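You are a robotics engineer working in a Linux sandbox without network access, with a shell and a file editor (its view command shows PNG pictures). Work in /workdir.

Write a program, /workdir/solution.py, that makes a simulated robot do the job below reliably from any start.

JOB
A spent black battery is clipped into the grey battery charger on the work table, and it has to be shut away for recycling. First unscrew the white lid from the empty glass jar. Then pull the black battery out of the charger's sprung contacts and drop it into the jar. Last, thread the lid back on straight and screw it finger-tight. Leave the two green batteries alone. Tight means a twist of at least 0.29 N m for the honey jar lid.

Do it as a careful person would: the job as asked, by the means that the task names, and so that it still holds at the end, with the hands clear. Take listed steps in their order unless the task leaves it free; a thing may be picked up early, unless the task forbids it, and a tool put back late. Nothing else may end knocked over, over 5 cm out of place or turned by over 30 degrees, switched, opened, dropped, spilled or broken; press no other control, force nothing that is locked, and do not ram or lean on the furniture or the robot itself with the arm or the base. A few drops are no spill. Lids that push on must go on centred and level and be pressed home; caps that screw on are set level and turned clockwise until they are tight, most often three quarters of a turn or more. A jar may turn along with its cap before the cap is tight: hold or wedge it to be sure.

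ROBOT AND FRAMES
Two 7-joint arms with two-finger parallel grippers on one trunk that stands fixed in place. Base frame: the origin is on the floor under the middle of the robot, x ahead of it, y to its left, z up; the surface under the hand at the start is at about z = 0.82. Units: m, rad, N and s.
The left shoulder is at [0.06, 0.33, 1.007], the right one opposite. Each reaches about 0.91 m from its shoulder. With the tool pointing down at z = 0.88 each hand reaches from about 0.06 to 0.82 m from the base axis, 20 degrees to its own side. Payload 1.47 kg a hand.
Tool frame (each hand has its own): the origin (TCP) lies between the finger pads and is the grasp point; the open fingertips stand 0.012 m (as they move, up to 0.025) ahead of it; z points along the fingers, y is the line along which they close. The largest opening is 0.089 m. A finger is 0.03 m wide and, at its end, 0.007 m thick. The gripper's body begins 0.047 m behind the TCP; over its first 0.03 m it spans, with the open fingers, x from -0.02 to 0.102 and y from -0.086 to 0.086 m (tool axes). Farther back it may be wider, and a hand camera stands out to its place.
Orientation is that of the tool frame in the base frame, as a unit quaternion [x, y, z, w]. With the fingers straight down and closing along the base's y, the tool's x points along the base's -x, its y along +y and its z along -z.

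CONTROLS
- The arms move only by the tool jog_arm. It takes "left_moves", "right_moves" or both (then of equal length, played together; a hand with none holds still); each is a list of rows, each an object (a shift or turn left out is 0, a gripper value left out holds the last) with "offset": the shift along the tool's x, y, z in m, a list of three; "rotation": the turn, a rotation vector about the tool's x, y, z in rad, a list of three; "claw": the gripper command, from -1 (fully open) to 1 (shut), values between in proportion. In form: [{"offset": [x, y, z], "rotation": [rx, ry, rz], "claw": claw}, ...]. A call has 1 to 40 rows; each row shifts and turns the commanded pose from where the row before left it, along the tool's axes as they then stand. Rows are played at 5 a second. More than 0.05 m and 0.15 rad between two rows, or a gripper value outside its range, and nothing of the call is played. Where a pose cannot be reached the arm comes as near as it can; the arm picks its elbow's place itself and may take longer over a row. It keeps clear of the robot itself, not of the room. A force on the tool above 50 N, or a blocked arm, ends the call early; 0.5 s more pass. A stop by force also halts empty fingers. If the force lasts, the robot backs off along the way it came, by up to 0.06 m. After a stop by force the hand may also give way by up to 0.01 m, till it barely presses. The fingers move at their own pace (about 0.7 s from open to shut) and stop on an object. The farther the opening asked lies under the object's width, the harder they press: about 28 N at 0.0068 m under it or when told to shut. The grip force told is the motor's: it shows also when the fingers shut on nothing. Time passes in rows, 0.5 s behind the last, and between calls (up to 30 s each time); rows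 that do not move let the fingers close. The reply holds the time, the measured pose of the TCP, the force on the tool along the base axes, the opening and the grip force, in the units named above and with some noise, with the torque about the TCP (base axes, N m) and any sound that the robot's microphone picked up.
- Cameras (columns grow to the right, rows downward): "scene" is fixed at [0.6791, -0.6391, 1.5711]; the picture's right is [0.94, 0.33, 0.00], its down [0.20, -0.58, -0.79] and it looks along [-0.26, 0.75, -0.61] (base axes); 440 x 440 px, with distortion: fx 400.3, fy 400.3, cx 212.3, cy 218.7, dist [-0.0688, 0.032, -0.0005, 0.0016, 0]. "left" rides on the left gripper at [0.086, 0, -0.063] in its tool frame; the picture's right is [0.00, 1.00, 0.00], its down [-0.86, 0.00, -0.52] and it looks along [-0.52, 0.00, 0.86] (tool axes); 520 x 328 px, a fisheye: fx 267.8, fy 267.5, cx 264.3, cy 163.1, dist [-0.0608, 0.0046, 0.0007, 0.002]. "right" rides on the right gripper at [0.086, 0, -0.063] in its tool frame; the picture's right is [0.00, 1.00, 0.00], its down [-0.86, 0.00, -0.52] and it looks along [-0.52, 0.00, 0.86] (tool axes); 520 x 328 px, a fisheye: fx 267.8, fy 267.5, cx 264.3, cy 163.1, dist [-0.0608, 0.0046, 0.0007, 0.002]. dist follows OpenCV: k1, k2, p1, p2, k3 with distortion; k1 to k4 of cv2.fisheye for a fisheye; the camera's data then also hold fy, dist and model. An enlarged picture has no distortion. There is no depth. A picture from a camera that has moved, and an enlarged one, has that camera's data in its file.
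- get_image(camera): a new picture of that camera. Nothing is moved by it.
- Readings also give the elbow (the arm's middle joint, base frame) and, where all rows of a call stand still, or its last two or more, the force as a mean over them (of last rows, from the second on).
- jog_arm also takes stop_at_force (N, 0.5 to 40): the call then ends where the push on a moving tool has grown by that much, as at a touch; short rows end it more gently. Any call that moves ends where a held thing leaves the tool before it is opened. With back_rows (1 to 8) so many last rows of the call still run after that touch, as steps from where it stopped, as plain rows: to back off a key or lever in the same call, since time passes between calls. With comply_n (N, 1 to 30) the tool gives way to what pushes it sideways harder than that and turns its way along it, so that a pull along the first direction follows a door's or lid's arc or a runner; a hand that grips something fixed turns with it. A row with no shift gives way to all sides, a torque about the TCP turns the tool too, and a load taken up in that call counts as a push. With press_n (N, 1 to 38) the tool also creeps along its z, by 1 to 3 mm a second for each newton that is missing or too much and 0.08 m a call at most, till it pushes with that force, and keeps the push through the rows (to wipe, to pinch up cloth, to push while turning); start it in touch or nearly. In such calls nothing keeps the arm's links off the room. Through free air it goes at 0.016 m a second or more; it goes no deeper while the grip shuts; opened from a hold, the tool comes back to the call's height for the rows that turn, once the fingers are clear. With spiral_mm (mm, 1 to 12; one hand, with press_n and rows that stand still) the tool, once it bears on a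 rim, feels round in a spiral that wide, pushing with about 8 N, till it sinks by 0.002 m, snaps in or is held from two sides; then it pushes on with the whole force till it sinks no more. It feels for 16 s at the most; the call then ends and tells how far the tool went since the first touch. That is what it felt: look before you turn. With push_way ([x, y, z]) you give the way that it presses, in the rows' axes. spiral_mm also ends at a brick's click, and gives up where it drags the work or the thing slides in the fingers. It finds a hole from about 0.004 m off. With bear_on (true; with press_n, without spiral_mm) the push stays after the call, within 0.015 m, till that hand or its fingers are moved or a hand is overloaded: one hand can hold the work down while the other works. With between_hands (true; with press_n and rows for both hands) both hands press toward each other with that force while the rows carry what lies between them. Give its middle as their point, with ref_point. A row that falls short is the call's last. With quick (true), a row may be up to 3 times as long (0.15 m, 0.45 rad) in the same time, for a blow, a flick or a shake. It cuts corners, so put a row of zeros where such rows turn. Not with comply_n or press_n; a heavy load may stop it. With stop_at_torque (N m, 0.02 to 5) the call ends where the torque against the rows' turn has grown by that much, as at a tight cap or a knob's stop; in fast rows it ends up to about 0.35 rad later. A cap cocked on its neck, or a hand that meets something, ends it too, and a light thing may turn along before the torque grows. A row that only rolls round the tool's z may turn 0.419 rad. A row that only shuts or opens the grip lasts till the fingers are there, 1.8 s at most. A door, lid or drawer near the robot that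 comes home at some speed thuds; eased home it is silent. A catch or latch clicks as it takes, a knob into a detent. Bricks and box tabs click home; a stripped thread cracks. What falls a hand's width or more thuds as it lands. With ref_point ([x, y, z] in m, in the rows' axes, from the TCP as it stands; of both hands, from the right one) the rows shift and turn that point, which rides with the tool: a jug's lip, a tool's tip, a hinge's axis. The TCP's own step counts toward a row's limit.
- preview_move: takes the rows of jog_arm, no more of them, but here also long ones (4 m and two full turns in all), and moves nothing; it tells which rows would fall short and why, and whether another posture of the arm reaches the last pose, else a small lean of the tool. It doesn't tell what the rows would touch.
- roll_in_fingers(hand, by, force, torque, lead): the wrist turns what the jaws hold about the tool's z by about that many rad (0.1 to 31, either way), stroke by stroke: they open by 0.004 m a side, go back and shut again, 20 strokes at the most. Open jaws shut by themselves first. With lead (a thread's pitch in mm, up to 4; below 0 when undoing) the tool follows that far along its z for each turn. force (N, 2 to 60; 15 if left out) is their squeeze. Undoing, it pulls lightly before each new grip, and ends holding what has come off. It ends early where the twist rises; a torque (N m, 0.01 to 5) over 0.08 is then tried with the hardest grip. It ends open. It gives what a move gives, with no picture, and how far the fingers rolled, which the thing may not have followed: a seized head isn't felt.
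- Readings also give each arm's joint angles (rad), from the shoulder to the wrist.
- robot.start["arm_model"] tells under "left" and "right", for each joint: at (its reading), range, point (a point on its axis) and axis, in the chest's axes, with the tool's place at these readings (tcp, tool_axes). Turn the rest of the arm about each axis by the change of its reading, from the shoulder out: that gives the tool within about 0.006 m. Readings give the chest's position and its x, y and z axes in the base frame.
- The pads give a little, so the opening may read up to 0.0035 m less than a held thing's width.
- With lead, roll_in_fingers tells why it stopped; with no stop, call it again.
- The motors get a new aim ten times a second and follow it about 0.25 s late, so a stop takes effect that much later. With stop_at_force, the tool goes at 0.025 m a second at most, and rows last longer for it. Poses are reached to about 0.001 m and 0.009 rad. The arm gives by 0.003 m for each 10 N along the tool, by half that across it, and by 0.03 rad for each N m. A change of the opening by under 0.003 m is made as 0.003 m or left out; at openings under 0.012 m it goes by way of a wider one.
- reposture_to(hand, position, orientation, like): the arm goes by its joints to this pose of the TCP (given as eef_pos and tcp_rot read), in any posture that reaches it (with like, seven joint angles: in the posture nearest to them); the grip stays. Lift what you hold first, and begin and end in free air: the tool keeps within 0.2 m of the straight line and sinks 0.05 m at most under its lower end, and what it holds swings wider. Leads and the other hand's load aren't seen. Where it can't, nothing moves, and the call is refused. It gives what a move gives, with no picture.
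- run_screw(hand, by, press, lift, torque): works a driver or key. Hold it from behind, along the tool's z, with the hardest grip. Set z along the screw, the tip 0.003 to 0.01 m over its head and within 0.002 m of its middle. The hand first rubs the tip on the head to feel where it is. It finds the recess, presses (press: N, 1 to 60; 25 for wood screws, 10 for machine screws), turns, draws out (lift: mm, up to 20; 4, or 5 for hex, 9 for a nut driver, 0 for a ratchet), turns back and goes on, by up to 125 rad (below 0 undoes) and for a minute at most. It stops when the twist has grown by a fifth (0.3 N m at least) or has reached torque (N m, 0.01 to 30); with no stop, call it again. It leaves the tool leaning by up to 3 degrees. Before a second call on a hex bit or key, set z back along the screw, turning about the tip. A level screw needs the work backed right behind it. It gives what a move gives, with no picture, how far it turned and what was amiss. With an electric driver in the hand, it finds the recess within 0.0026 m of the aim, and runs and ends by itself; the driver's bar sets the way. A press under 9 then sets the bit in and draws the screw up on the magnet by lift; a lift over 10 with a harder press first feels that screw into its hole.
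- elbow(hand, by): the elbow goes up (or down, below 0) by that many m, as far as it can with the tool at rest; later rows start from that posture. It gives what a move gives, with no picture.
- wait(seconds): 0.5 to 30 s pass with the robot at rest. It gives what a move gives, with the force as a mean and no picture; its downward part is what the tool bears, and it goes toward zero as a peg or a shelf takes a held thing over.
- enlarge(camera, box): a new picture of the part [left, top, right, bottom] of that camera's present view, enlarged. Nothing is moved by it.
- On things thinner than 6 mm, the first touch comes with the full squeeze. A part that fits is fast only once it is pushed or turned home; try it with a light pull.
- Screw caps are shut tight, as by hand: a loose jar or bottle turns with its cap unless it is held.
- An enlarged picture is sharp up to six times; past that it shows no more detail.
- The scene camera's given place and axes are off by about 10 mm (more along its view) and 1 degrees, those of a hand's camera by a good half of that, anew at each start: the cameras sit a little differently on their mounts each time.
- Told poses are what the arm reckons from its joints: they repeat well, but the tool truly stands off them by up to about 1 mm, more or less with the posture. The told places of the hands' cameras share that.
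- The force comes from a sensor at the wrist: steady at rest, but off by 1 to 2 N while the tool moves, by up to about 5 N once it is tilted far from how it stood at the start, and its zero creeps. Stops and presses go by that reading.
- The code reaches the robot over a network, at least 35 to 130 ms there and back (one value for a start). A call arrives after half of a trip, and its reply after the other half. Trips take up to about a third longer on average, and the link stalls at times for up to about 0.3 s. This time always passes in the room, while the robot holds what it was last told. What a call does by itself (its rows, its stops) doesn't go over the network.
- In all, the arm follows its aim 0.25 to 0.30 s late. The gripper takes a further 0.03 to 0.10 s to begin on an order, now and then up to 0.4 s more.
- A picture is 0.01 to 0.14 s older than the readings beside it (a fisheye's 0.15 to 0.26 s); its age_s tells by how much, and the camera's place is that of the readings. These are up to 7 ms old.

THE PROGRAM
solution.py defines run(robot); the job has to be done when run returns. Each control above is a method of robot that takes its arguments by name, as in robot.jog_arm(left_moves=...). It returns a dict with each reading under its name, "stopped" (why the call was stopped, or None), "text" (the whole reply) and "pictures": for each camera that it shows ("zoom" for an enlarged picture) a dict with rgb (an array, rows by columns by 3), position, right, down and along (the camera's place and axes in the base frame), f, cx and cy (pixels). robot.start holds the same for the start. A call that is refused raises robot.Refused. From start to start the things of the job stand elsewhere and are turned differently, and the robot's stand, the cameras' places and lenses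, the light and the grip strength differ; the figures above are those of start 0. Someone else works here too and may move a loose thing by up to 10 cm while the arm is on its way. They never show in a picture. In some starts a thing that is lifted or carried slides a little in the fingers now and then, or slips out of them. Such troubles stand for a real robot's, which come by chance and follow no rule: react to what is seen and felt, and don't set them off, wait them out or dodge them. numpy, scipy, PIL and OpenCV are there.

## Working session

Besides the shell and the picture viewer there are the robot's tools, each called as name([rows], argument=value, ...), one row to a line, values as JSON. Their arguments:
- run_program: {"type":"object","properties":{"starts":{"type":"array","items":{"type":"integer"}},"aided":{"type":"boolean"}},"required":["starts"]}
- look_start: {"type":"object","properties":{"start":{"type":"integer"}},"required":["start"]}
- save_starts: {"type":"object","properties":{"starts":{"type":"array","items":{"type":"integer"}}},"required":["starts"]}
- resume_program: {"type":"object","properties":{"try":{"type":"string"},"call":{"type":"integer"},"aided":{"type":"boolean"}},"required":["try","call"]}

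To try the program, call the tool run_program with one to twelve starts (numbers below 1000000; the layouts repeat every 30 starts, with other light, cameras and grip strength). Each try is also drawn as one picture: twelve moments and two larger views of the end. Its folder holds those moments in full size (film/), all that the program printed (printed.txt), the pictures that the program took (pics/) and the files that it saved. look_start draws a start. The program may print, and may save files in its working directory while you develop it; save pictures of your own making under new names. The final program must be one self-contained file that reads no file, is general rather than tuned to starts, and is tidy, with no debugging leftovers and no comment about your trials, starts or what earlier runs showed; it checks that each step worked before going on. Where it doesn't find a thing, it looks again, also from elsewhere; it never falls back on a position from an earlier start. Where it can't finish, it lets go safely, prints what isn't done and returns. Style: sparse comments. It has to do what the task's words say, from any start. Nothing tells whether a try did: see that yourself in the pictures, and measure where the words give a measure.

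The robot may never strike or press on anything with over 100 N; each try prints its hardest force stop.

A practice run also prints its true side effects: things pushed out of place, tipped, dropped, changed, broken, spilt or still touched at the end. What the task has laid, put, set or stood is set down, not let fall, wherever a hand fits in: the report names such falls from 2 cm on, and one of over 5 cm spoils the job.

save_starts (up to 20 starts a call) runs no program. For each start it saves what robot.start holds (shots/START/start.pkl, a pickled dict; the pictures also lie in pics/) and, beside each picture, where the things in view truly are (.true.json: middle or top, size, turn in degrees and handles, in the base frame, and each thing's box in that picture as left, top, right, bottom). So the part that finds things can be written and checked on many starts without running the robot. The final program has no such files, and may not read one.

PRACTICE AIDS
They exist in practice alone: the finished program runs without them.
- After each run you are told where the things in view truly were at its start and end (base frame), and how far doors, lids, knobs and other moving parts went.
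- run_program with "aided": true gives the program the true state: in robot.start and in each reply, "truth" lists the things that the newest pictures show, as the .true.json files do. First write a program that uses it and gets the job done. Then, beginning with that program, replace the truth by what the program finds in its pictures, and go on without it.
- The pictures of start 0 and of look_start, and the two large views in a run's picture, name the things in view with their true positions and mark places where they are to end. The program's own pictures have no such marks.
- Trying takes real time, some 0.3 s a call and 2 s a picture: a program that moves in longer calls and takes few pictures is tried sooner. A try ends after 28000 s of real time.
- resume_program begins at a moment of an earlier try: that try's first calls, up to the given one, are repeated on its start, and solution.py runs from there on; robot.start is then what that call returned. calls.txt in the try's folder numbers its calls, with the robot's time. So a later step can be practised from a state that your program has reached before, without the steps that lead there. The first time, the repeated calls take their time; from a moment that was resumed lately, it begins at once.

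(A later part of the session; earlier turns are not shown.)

run_program(starts=[210,211,212,213,214,215,216,217,218,219])

```text
start 210: the program ran to its end; ended at 406 s after 417 calls; force stops 0; side effects: none; picture: runs/033_start210/film.png
truly, at the start (base frame, m): honey jar middle [0.378, -0.088, 0.874], turned 74.0 degrees; alkaline battery middle [0.765, 0.08, 0.853], turned 90.0 degrees; honey jar lid middle [0.378, -0.088, 0.924], turned 74.0 degrees; rechargeable battery middle [0.529, 0.05, 0.827], turned -91.0 degrees; coloured pencil middle [0.633, -0.21, 0.824], turned 179.0 degrees; coloured pencil middle [0.633, -0.25, 0.824], turned 178.0 degrees; coloured pencil middle [0.633, -0.17, 0.824], turned 179.0 degrees
truly, at the end (base frame, m): honey jar middle [0.378, -0.087, 0.874], turned 74.0 degrees; alkaline battery middle [0.384, -0.091, 0.831], turned 62.0 degrees; honey jar lid middle [0.378, -0.087, 0.924], turned 104.0 degrees; coin middle [0.572, -0.47, 0.821], turned -173.0 degrees; coin middle [0.565, -0.529, 0.821], turned 120.0 degrees; permit form middle [0.6, 0.31, 0.82], its own corners [[0.49, 0.377, 0.82], [0.5, 0.229, 0.82], [0.71, 0.244, 0.82], [0.699, 0.391, 0.82]], 100% lying open; mobile phone middle [0.63, -0.35, 0.824], turned -100.0 degrees; coin middle [0.643, -0.469, 0.821], turned 28.0 degrees; coin middle [0.578, -0.58, 0.821], turned 53.0 degrees; coloured pencil middle [0.633, -0.25, 0.824], turned 178.0 degrees; expired library card middle [0.55, 0.16, 0.82], turned -100.0 degrees; coloured pencil middle [0.633, -0.21, 0.824], turned 179.0 degrees; coin middle [0.66, -0.511, 0.821], turned -39.0 degrees; card shredder power switch middle [0.79, 0.326, 1.012], slid to 0.0 (shut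 0.0, open 0.012); coloured pencil middle [0.633, -0.17, 0.824], turned 179.0 degrees; coin middle [0.647, -0.58, 0.821], turned -106.0 degrees
truly, parts that move: card shredder power switch slides from 0 (shut) to 12 (open) mm: 0 at the start, 0 to 0 on the way, 0 at the end; test bay sprung contact slides from 0 (shut) to 5 (open) mm: -0 at the start, -0 to -0 on the way, -0 at the end; battery tester test button slides from 0 (shut) to 3 (open) mm: -0 at the start, -0 to -0 on the way, -0 at the end; front charging bay sprung contact slides from 0 (shut) to 5 (open) mm: -0 at the start, -0 to -0 on the way, -0 at the end; back charging bay sprung contact slides from 0 (shut) to 5 (open) mm: -0 at the start, -0 to -0 on the way, -0 at the end; shredder bin slides from 0 (shut) to 100 (open) mm: 0 at the start, 0 to 0 on the way, 0 at the end; sharpener shavings drawer slides from 0 (shut) to 45 (open) mm: -0 at the start, -0 to -0 on the way, -0 at the end
Trouble: the left hand lost what it held
Trouble: the battery is not where it was
The battery is shut in the jar.

start 211: the program ran to its end; ended at 345 s after 320 calls; force stops 0; side effects: none; picture: runs/033_start211/film.png
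truly, at the start (base frame, m): honey jar middle [0.32, -0.257, 0.874], turned -173.0 degrees; alkaline battery middle [0.715, 0.03, 0.853], turned 90.0 degrees; honey jar lid middle [0.32, -0.257, 0.924], turned -173.0 degrees; coin middle [0.522, -0.52, 0.821], turned -173.0 degrees; rechargeable battery middle [0.479, 0.0, 0.827], turned -91.0 degrees; mobile phone middle [0.58, -0.4, 0.824], turned -100.0 degrees
truly, at the end (base frame, m): honey jar middle [0.318, -0.257, 0.874], turned -174.0 degrees; alkaline battery middle [0.317, -0.25, 0.831], turned 148.0 degrees; honey jar lid middle [0.318, -0.257, 0.924], turned -124.0 degrees; mobile phone middle [0.58, -0.4, 0.824], turned -100.0 degrees; coin middle [0.522, -0.52, 0.821], turned -173.0 degrees; permit form middle [0.55, 0.26, 0.82], its own corners [[0.44, 0.326, 0.82], [0.45, 0.179, 0.82], [0.66, 0.194, 0.82], [0.65, 0.341, 0.82]], 100% lying open; coloured pencil middle [0.583, -0.3, 0.824], turned 178.0 degrees; coloured pencil middle [0.583, -0.26, 0.824], turned 179.0 degrees; coin middle [0.515, -0.579, 0.821], turned 120.0 degrees; coin middle [0.593, -0.519, 0.821], turned 28.0 degrees; coloured pencil middle [0.583, -0.22, 0.824], turned 179.0 degrees; coin middle [0.528, -0.63, 0.821], turned 53.0 degrees; coin middle [0.61, -0.561, 0.821], turned -39.0 degrees; expired library card middle [0.5, 0.11, 0.82], turned -100.0 degrees; coin middle [0.597, -0.63, 0.821], turned -106.0 degrees
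truly, parts that move: card shredder power switch slides from 0 (shut) to 12 (open) mm: 0 at the start, 0 to 0 on the way, 0 at the end; copier lid turns from 0 (shut) to 88 (open) degrees: -0 at the start, -0 to -0 on the way, -0 at the end; battery tester test button slides from 0 (shut) to 3 (open) mm: -0 at the start, -0 to -0 on the way, -0 at the end; test bay sprung contact slides from 0 (shut) to 5 (open) mm: -0 at the start, -0 to -0 on the way, -0 at the end; front charging bay sprung contact slides from 0 (shut) to 5 (open) mm: -0 at the start, -0 to -0 on the way, -0 at the end; back charging bay sprung contact slides from 0 (shut) to 5 (open) mm: -0 at the start, -0 to -0 on the way, -0 at the end; shredder bin slides from 0 (shut) to 100 (open) mm: 0 at the start, 0 to 0 on the way, 0 at the end; sharpener shavings drawer slides from 0 (shut) to 45 (open) mm: -0 at the start, -0 to -0 on the way, -0 at the end
The battery is shut in the jar.

start 212: the program ran to its end; ended at 351 s after 322 calls; force stops 0; side effects: none; picture: runs/033_start212/film.png
truly, at the start (base frame, m): honey jar middle [0.258, -0.11, 0.874], turned 122.0 degrees; alkaline battery middle [0.715, 0.08, 0.853], turned 90.0 degrees; honey jar lid middle [0.258, -0.11, 0.924], turned 122.0 degrees; rechargeable battery middle [0.479, 0.05, 0.827], turned -91.0 degrees; expired library card middle [0.5, 0.16, 0.82], turned -100.0 degrees; rechargeable battery middle [0.524, 0.05, 0.827], turned -98.0 degrees; coloured pencil middle [0.583, -0.17, 0.824], turned 179.0 degrees; coloured pencil middle [0.583, -0.21, 0.824], turned 179.0 degrees; test bay sprung contact middle [0.585, -0.036, 0.851], slid to -0.0 (shut 0.0, open 0.005); coloured pencil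 middle [0.583, -0.25, 0.824], turned 178.0 degrees; expired pool card middle [0.61, 0.16, 0.82], turned -82.0 degrees; battery tester test button middle [0.625, -0.06, 0.847], slid to -0.0 (shut 0.0, open 0.003); permit form middle [0.55, 0.31, 0.82], its own corners [[0.44, 0.377, 0.82], [0.45, 0.229, 0.82], [0.66, 0.244, 0.82], [0.649, 0.391, 0.82]], 100% lying open; battery tester middle [0.62, -0.06, 0.838], turned -90.0 degrees; mobile phone middle [0.58, -0.35, 0.824], turned -100.0 degrees; card shredder power switch middle [0.74, 0.326, 1.012], slid to 0.0 (shut 0.0, open 0.012)
truly, at the end (base frame, m): honey jar middle [0.258, -0.112, 0.874], turned 124.0 degrees; alkaline battery middle [0.255, -0.107, 0.831], turned 86.0 degrees; coin middle [0.522, -0.47, 0.821], turned -173.0 degrees; honey jar lid middle [0.258, -0.112, 0.924], turned 175.0 degrees; permit form middle [0.55, 0.31, 0.82], its own corners [[0.44, 0.377, 0.82], [0.45, 0.229, 0.82], [0.66, 0.244, 0.82], [0.649, 0.391, 0.82]], 100% lying open; mobile phone middle [0.58, -0.35, 0.824], turned -100.0 degrees; coin middle [0.515, -0.529, 0.821], turned 120.0 degrees; coin middle [0.593, -0.469, 0.821], turned 28.0 degrees; coloured pencil middle [0.583, -0.25, 0.824], turned 178.0 degrees; card shredder power switch middle [0.74, 0.326, 1.012], slid to 0.0 (shut 0.0, open 0.012); coin middle [0.528, -0.58, 0.821], turned 53.0 degrees; expired library card middle [0.5, 0.16, 0.82], turned -100.0 degrees; coloured pencil middle [0.583, -0.21, 0.824], turned 179.0 degrees; coin middle [0.61, -0.511, 0.821], turned -39.0 degrees; coloured pencil middle [0.583, -0.17, 0.824], turned 179.0 degrees; coin middle [0.597, -0.58, 0.821], turned -106.0 degrees
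truly, parts that move: test bay sprung contact slides from 0 (shut) to 5 (open) mm: -0 at the start, -0 to -0 on the way, -0 at the end; battery tester test button slides from 0 (shut) to 3 (open) mm: -0 at the start, -0 to -0 on the way, -0 at the end; card shredder power switch slides from 0 (shut) to 12 (open) mm: 0 at the start, 0 to 0 on the way, 0 at the end; front charging bay sprung contact slides from 0 (shut) to 5 (open) mm: -0 at the start, -0 to -0 on the way, -0 at the end; back charging bay sprung contact slides from 0 (shut) to 5 (open) mm: -0 at the start, -0 to -0 on the way, -0 at the end; shredder bin slides from 0 (shut) to 100 (open) mm: 0 at the start, 0 to 0 on the way, 0 at the end; sharpener shavings drawer slides from 0 (shut) to 45 (open) mm: -0 at the start, -0 to -0 on the way, -0 at the end
The battery is shut in the jar.

start 213: the program ran to its end; ended at 368 s after 347 calls; force stops 0; side effects: none; picture: runs/033_start213/film.png
truly, at the start (base frame, m): honey jar middle [0.499, -0.057, 0.874], turned -54.0 degrees; alkaline battery middle [0.815, 0.03, 0.853], turned 90.0 degrees; honey jar lid middle [0.499, -0.057, 0.924], turned -54.0 degrees; expired library card middle [0.6, 0.11, 0.82], turned -100.0 degrees; rechargeable battery middle [0.579, 0.0, 0.827], turned -91.0 degrees
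truly, at the end (base frame, m): honey jar middle [0.498, -0.057, 0.874], turned -55.0 degrees; alkaline battery middle [0.498, -0.057, 0.831], turned -10.0 degrees; honey jar lid middle [0.498, -0.057, 0.924], turned -19.0 degrees; coin middle [0.622, -0.52, 0.821], turned -173.0 degrees; mobile phone middle [0.68, -0.4, 0.824], turned -100.0 degrees; permit form middle [0.65, 0.26, 0.82], its own corners [[0.54, 0.327, 0.82], [0.55, 0.179, 0.82], [0.76, 0.194, 0.82], [0.749, 0.341, 0.82]], 100% lying open; coin middle [0.615, -0.579, 0.821], turned 120.0 degrees; coloured pencil middle [0.683, -0.3, 0.824], turned 178.0 degrees; coloured pencil middle [0.683, -0.26, 0.824], turned 179.0 degrees
truly, parts that move: battery tester test button slides from 0 (shut) to 3 (open) mm: -0 at the start, -0 to -0 on the way, -0 at the end; test bay sprung contact slides from 0 (shut) to 5 (open) mm: -0 at the start, -0 to -0 on the way, -0 at the end; front charging bay sprung contact slides from 0 (shut) to 5 (open) mm: -0 at the start, -0 to -0 on the way, -0 at the end; back charging bay sprung contact slides from 0 (shut) to 5 (open) mm: -0 at the start, -0 to -0 on the way, -0 at the end; card shredder power switch slides from 0 (shut) to 12 (open) mm: 0 at the start, 0 to 0 on the way, 0 at the end; shredder bin slides from 0 (shut) to 100 (open) mm: 0 at the start, 0 to 0 on the way, 0 at the end; sharpener shavings drawer slides from 0 (shut) to 45 (open) mm: -0 at the start, -0 to -0 on the way, -0 at the end
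The battery is shut in the jar.

start 214: the program ran to its end; ended at 405 s after 367 calls; force stops 0; side effects: none; picture: runs/033_start214/film.png
truly, at the start (base frame, m): honey jar middle [0.373, 0.026, 0.874], turned -110.0 degrees; alkaline battery middle [0.815, 0.13, 0.853], turned 90.0 degrees; honey jar lid middle [0.373, 0.026, 0.924], turned -110.0 degrees; rechargeable battery middle [0.579, 0.1, 0.827], turned -91.0 degrees; expired library card middle [0.6, 0.21, 0.82], turned -100.0 degrees
truly, at the end (base frame, m): honey jar middle [0.372, 0.027, 0.874], turned -111.0 degrees; alkaline battery middle [0.368, 0.028, 0.831], turned 75.0 degrees; coin middle [0.622, -0.42, 0.821], turned -173.0 degrees; coin middle [0.615, -0.479, 0.821], turned 120.0 degrees; honey jar lid middle [0.372, 0.027, 0.924], turned -76.0 degrees; permit form middle [0.65, 0.36, 0.82], its own corners [[0.54, 0.426, 0.82], [0.55, 0.279, 0.82], [0.76, 0.294, 0.82], [0.75, 0.441, 0.82]], 100% lying open; expired library card middle [0.6, 0.21, 0.82], turned -100.0 degrees; coin middle [0.628, -0.53, 0.821], turned 53.0 degrees; mobile phone middle [0.68, -0.3, 0.824], turned -100.0 degrees; coin middle [0.693, -0.419, 0.821], turned 28.0 degrees
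truly, parts that move: test bay sprung contact slides from 0 (shut) to 5 (open) mm: -0 at the start, -0 to -0 on the way, -0 at the end; battery tester test button slides from 0 (shut) to 3 (open) mm: -0 at the start, -0 to -0 on the way, -0 at the end; front charging bay sprung contact slides from 0 (shut) to 5 (open) mm: -0 at the start, -0 to -0 on the way, -0 at the end; back charging bay sprung contact slides from 0 (shut) to 5 (open) mm: -0 at the start, -0 to -0 on the way, -0 at the end; card shredder power switch slides from 0 (shut) to 12 (open) mm: 0 at the start, 0 to 0 on the way, 0 at the end; shredder bin slides from 0 (shut) to 100 (open) mm: 0 at the start, 0 to 0 on the way, 0 at the end
The battery is shut in the jar.

start 215: the program ran to its end; ended at 402 s after 382 calls; force stops 0; side effects: none; picture: runs/033_start215/film.png
truly, at the start (base frame, m): honey jar middle [0.315, -0.007, 0.874], turned 39.0 degrees; alkaline battery middle [0.765, 0.08, 0.853], turned 90.0 degrees; honey jar lid middle [0.315, -0.007, 0.924], turned 39.0 degrees; expired library card middle [0.55, 0.16, 0.82], turned -100.0 degrees; rechargeable battery middle [0.529, 0.05, 0.827], turned -91.0 degrees; rechargeable battery middle [0.574, 0.05, 0.827], turned -98.0 degrees; test bay sprung contact middle [0.635, -0.036, 0.851], slid to -0.0 (shut 0.0, open 0.005); permit form middle [0.6, 0.31, 0.82], its own corners [[0.49, 0.376, 0.82], [0.5, 0.229, 0.82], [0.71, 0.244, 0.82], [0.7, 0.391, 0.82]], 100% lying open; coloured pencil middle [0.633, -0.17, 0.824], turned 179.0 degrees; battery tester test button middle [0.675, -0.06, 0.847], slid to -0.0 (shut 0.0, open 0.003); coloured pencil middle [0.633, -0.21, 0.824], turned 179.0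 degrees; expired pool card middle [0.66, 0.16, 0.82], turned -82.0 degrees; battery tester middle [0.67, -0.06, 0.838], turned -90.0 degrees
truly, at the end (base frame, m): honey jar middle [0.316, -0.009, 0.874], turned 36.0 degrees; alkaline battery middle [0.309, -0.003, 0.831], turned 67.0 degrees; coin middle [0.572, -0.47, 0.821], turned -173.0 degrees; coin middle [0.565, -0.529, 0.821], turned 120.0 degrees; permit form middle [0.6, 0.31, 0.82], its own corners [[0.49, 0.376, 0.82], [0.5, 0.229, 0.82], [0.71, 0.244, 0.82], [0.7, 0.391, 0.82]], 100% lying open; mobile phone middle [0.63, -0.35, 0.824], turned -100.0 degrees; coin middle [0.643, -0.469, 0.821], turned 28.0 degrees; coin middle [0.578, -0.58, 0.821], turned 53.0 degrees; expired library card middle [0.55, 0.16, 0.82], turned -100.0 degrees; coloured pencil middle [0.633, -0.25, 0.824], turned 178.0 degrees; honey jar lid middle [0.316, -0.009, 0.924], turned 51.0 degrees; coloured pencil middle [0.633, -0.21, 0.824], turned 179.0 degrees; coin middle [0.66, -0.511, 0.821], turned -39.0 degrees; card shredder power switch middle [0.79, 0.326, 1.012], slid to 0.0 (shut 0.0, open 0.012); coloured pencil middle [0.633, -0.17, 0.824], turned 179.0 degrees; coin middle [0.647, -0.58, 0.821], turned -106.0 degrees
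truly, parts that move: test bay sprung contact slides from 0 (shut) to 5 (open) mm: -0 at the start, -0 to -0 on the way, -0 at the end; battery tester test button slides from 0 (shut) to 3 (open) mm: -0 at the start, -0 to -0 on the way, -0 at the end; card shredder power switch slides from 0 (shut) to 12 (open) mm: 0 at the start, 0 to 0 on the way, 0 at the end; front charging bay sprung contact slides from 0 (shut) to 5 (open) mm: -0 at the start, -0 to -0 on the way, -0 at the end; back charging bay sprung contact slides from 0 (shut) to 5 (open) mm: -0 at the start, -0 to -0 on the way, -0 at the end; shredder bin slides from 0 (shut) to 100 (open) mm: 0 at the start, 0 to 0 on the way, 0 at the end; sharpener shavings drawer slides from 0 (shut) to 45 (open) mm: -0 at the start, -0 to -0 on the way, -0 at the end
The battery is shut in the jar.

start 216: the program ran to its end; ended at 354 s after 328 calls; force stops 0; side effects: none; picture: runs/033_start216/film.png
truly, at the start (base frame, m): honey jar middle [0.454, -0.125, 0.874], turned 179.0 degrees; alkaline battery middle [0.765, 0.13, 0.853], turned 90.0 degrees; honey jar lid middle [0.454, -0.125, 0.924], turned 179.0 degrees
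truly, at the end (base frame, m): honey jar middle [0.458, -0.125, 0.874], turned -178.0 degrees; alkaline battery middle [0.466, -0.13, 0.831], turned 48.0 degrees; honey jar lid middle [0.458, -0.125, 0.924], turned -133.0 degrees; coin middle [0.572, -0.42, 0.821], turned -173.0 degrees; coin middle [0.565, -0.479, 0.821], turned 120.0 degrees; permit form middle [0.6, 0.36, 0.82], its own corners [[0.49, 0.427, 0.82], [0.5, 0.279, 0.82], [0.71, 0.294, 0.82], [0.699, 0.441, 0.82]], 100% lying open; coin middle [0.578, -0.53, 0.821], turned 53.0 degrees; expired library card middle [0.55, 0.21, 0.82], turned -100.0 degrees; mobile phone middle [0.63, -0.3, 0.824], turned -100.0 degrees; coin middle [0.643, -0.419, 0.821], turned 28.0 degrees; coin middle [0.66, -0.461, 0.821], turned -39.0 degrees; coin middle [0.647, -0.53, 0.821], turned -106.0 degrees; tea mug middle [0.591, -0.634, 0.866], turned 120.0 degrees; coloured pencil middle [0.633, -0.2, 0.824], turned 178.0 degrees; rechargeable battery middle [0.529, 0.1, 0.827], turned -91.0 degrees; coloured pencil middle [0.633, -0.16, 0.824], turned 179.0 degrees
truly, parts that move: card shredder power switch slides from 0 (shut) to 12 (open) mm: 0 at the start, 0 to 0 on the way, 0 at the end; battery tester test button slides from 0 (shut) to 3 (open) mm: -0 at the start, -0 to -0 on the way, -0 at the end; test bay sprung contact slides from 0 (shut) to 5 (open) mm: -0 at the start, -0 to -0 on the way, -0 at the end; front charging bay sprung contact slides from 0 (shut) to 5 (open) mm: -0 at the start, -0 to -0 on the way, -0 at the end; back charging bay sprung contact slides from 0 (shut) to 5 (open) mm: -0 at the start, -0 to -0 on the way, -0 at the end; shredder bin slides from 0 (shut) to 100 (open)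 mm: 0 at the start, 0 to 0 on the way, 0 at the end; sharpener shavings drawer slides from 0 (shut) to 45 (open) mm: -0 at the start, -0 to -0 on the way, -0 at the end
The battery is shut in the jar.

start 217: the program ran to its end; ended at 347 s after 345 calls; force stops 0; side effects: none; picture: runs/033_start217/film.png
truly, at the start (base frame, m): honey jar middle [0.39, -0.068, 0.874], turned -95.0 degrees; alkaline battery middle [0.765, 0.13, 0.853], turned 90.0 degrees; honey jar lid middle [0.39, -0.068, 0.924], turned -95.0 degrees; coloured pencil middle [0.633, -0.2, 0.824], turned 178.0 degrees; coloured pencil middle [0.633, -0.16, 0.824], turned 179.0 degrees; rechargeable battery middle [0.529, 0.1, 0.827], turned -91.0 degrees; mobile phone middle [0.63, -0.3, 0.824], turned -100.0 degrees; coloured pencil middle [0.633, -0.12, 0.824], turned 179.0 degrees
truly, at the end (base frame, m): honey jar middle [0.39, -0.068, 0.874], turned -94.0 degrees; alkaline battery middle [0.389, -0.064, 0.831], turned 111.0 degrees; coin middle [0.572, -0.42, 0.821], turned -173.0 degrees; honey jar lid middle [0.39, -0.068, 0.924], turned -82.0 degrees; coin middle [0.565, -0.479, 0.821], turned 120.0 degrees; permit form middle [0.6, 0.36, 0.82], its own corners [[0.49, 0.427, 0.82], [0.5, 0.279, 0.82], [0.71, 0.294, 0.82], [0.699, 0.441, 0.82]], 100% lying open; expired library card middle [0.55, 0.21, 0.82], turned -100.0 degrees; coin middle [0.578, -0.53, 0.821], turned 53.0 degrees; mobile phone middle [0.63, -0.3, 0.824], turned -100.0 degrees; coin middle [0.643, -0.419, 0.821], turned 28.0 degrees; coin middle [0.66, -0.461, 0.821], turned -39.0 degrees; coin middle [0.647, -0.53, 0.821], turned -106.0 degrees; tea mug middle [0.591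, -0.634, 0.866], turned 120.0 degrees; coloured pencil middle [0.633, -0.2, 0.824], turned 178.0 degrees; card shredder power switch middle [0.79, 0.376, 1.012], slid to 0.0 (shut 0.0, open 0.012); rechargeable battery middle [0.529, 0.1, 0.827], turned -91.0 degrees
truly, parts that move: card shredder power switch slides from 0 (shut) to 12 (open) mm: 0 at the start, 0 to 0 on the way, 0 at the end; test bay sprung contact slides from 0 (shut) to 5 (open) mm: -0 at the start, -0 to -0 on the way, -0 at the end; battery tester test button slides from 0 (shut) to 3 (open) mm: -0 at the start, -0 to -0 on the way, -0 at the end; front charging bay sprung contact slides from 0 (shut) to 5 (open) mm: -0 at the start, -0 to -0 on the way, -0 at the end; back charging bay sprung contact slides from 0 (shut) to 5 (open) mm: -0 at the start, -0 to -0 on the way, -0 at the end; shredder bin slides from 0 (shut) to 100 (open) mm: 0 at the start, 0 to 0 on the way, 0 at the end; sharpener shavings drawer slides from 0 (shut) to 45 (open) mm: -0 at the start, -0 to -0 on the way, -0 at the end
The battery is shut in the jar.

start 218: the program ran to its end; ended at 474 s after 410 calls; force stops 0; side effects: none; picture: runs/033_start218/film.png
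truly, at the start (base frame, m): honey jar middle [0.284, 0.123, 0.874], turned 26.0 degrees; alkaline battery middle [0.765, 0.08, 0.853], turned 90.0 degrees; honey jar lid middle [0.284, 0.123, 0.924], turned 26.0 degrees; rechargeable battery middle [0.529, 0.05, 0.827], turned -91.0 degrees; rechargeable battery middle [0.574, 0.05, 0.827], turned -98.0 degrees; battery tester test button middle [0.675, -0.06, 0.847], slid to -0.0 (shut 0.0, open 0.003); expired library card middle [0.55, 0.16, 0.82], turned -100.0 degrees
truly, at the end (base frame, m): honey jar middle [0.284, 0.124, 0.874], turned 26.0 degrees; alkaline battery middle [0.286, 0.111, 0.848], turned 98.0 degrees; honey jar lid middle [0.284, 0.124, 0.924], turned 27.0 degrees; coin middle [0.572, -0.47, 0.821], turned -173.0 degrees; coin middle [0.565, -0.529, 0.821], turned 120.0 degrees; permit form middle [0.6, 0.31, 0.82], its own corners [[0.49, 0.377, 0.82], [0.5, 0.229, 0.82], [0.71, 0.244, 0.82], [0.699, 0.391, 0.82]], 100% lying open; mobile phone middle [0.63, -0.35, 0.824], turned -100.0 degrees; coin middle [0.643, -0.469, 0.821], turned 28.0 degrees; coin middle [0.578, -0.58, 0.821], turned 53.0 degrees; expired library card middle [0.55, 0.16, 0.82], turned -100.0 degrees; coloured pencil middle [0.633, -0.25, 0.824], turned 178.0 degrees; coloured pencil middle [0.633, -0.21, 0.824], turned 179.0 degrees; coin middle [0.66, -0.511, 0.821], turned -39.0 degrees; card shredder power switch middle [0.79, 0.326, 1.012], slid to 0.0 (shut 0.0, open 0.012); coloured pencil middle [0.633, -0.17, 0.824], turned 179.0 degrees; coin middle [0.647, -0.58, 0.821], turned -106.0 degrees
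truly, parts that move: battery tester test button slides from 0 (shut) to 3 (open) mm: -0 at the start, -0 to -0 on the way, -0 at the end; card shredder power switch slides from 0 (shut) to 12 (open) mm: 0 at the start, 0 to 0 on the way, 0 at the end; test bay sprung contact slides from 0 (shut) to 5 (open) mm: -0 at the start, -0 to -0 on the way, -0 at the end; front charging bay sprung contact slides from 0 (shut) to 5 (open) mm: -0 at the start, -0 to -0 on the way, -0 at the end; back charging bay sprung contact slides from 0 (shut) to 5 (open) mm: -0 at the start, -0 to -0 on the way, -0 at the end; shredder bin slides from 0 (shut) to 100 (open) mm: 0 at the start, 0 to 0 on the way, 0 at the end; sharpener shavings drawer slides from 0 (shut) to 45 (open) mm: -0 at the start, -0 to -0 on the way, -0 at the end
The battery is shut in the jar.

start 219: the program ran to its end; ended at 386 s after 353 calls; force stops 0; side effects: none; picture: runs/033_start219/film.png
truly, at the start (base frame, m): honey jar middle [0.366, -0.037, 0.874], turned -101.0 degrees; alkaline battery middle [0.765, 0.13, 0.853], turned 90.0 degrees; honey jar lid middle [0.366, -0.037, 0.924], turned -101.0 degrees; rechargeable battery middle [0.529, 0.1, 0.827], turned -91.0 degrees; coloured pencil middle [0.633, -0.16, 0.824], turned 179.0 degrees; coloured pencil middle [0.633, -0.12, 0.824], turned 179.0 degrees; coloured pencil middle [0.633, -0.2, 0.824], turned 178.0 degrees
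truly, at the end (base frame, m): honey jar middle [0.367, -0.037, 0.874], turned -100.0 degrees; alkaline battery middle [0.367, -0.032, 0.831], turned 122.0 degrees; coin middle [0.572, -0.42, 0.821], turned -173.0 degrees; coin middle [0.565, -0.479, 0.821], turned 120.0 degrees; permit form middle [0.6, 0.36, 0.82], its own corners [[0.49, 0.427, 0.82], [0.5, 0.279, 0.82], [0.71, 0.294, 0.82], [0.699, 0.441, 0.82]], 100% lying open; expired library card middle [0.55, 0.21, 0.82], turned -100.0 degrees; coin middle [0.578, -0.53, 0.821], turned 53.0 degrees; honey jar lid middle [0.367, -0.037, 0.924], turned -73.0 degrees; mobile phone middle [0.63, -0.3, 0.824], turned -100.0 degrees; coin middle [0.643, -0.419, 0.821], turned 28.0 degrees; coin middle [0.66, -0.461, 0.821], turned -39.0 degrees; coin middle [0.647, -0.53, 0.821], turned -106.0 degrees; tea mug middle [0.591, -0.634, 0.866], turned 120.0 degrees; coloured pencil middle [0.633, -0.2, 0.824], turned 178.0 degrees; card shredder power switch middle [0.79, 0.376, 1.012], slid to 0.0 (shut 0.0, open 0.012); rechargeable battery middle [0.529, 0.1, 0.827], turned -91.0 degrees
truly, parts that move: card shredder power switch slides from 0 (shut) to 12 (open) mm: 0 at the start, 0 to 0 on the way, 0 at the end; test bay sprung contact slides from 0 (shut) to 5 (open) mm: -0 at the start, -0 to -0 on the way, -0 at the end; battery tester test button slides from 0 (shut) to 3 (open) mm: -0 at the start, -0 to -0 on the way, -0 at the end; front charging bay sprung contact slides from 0 (shut) to 5 (open) mm: -0 at the start, -0 to -0 on the way, -0 at the end; back charging bay sprung contact slides from 0 (shut) to 5 (open) mm: -0 at the start, -0 to -0 on the way, -0 at the end; shredder bin slides from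 0 (shut) to 100 (open) mm: 0 at the start, 0 to 0 on the way, 0 at the end; sharpener shavings drawer slides from 0 (shut) to 45 (open) mm: -0 at the start, -0 to -0 on the way, -0 at the end
The battery is shut in the jar.
```

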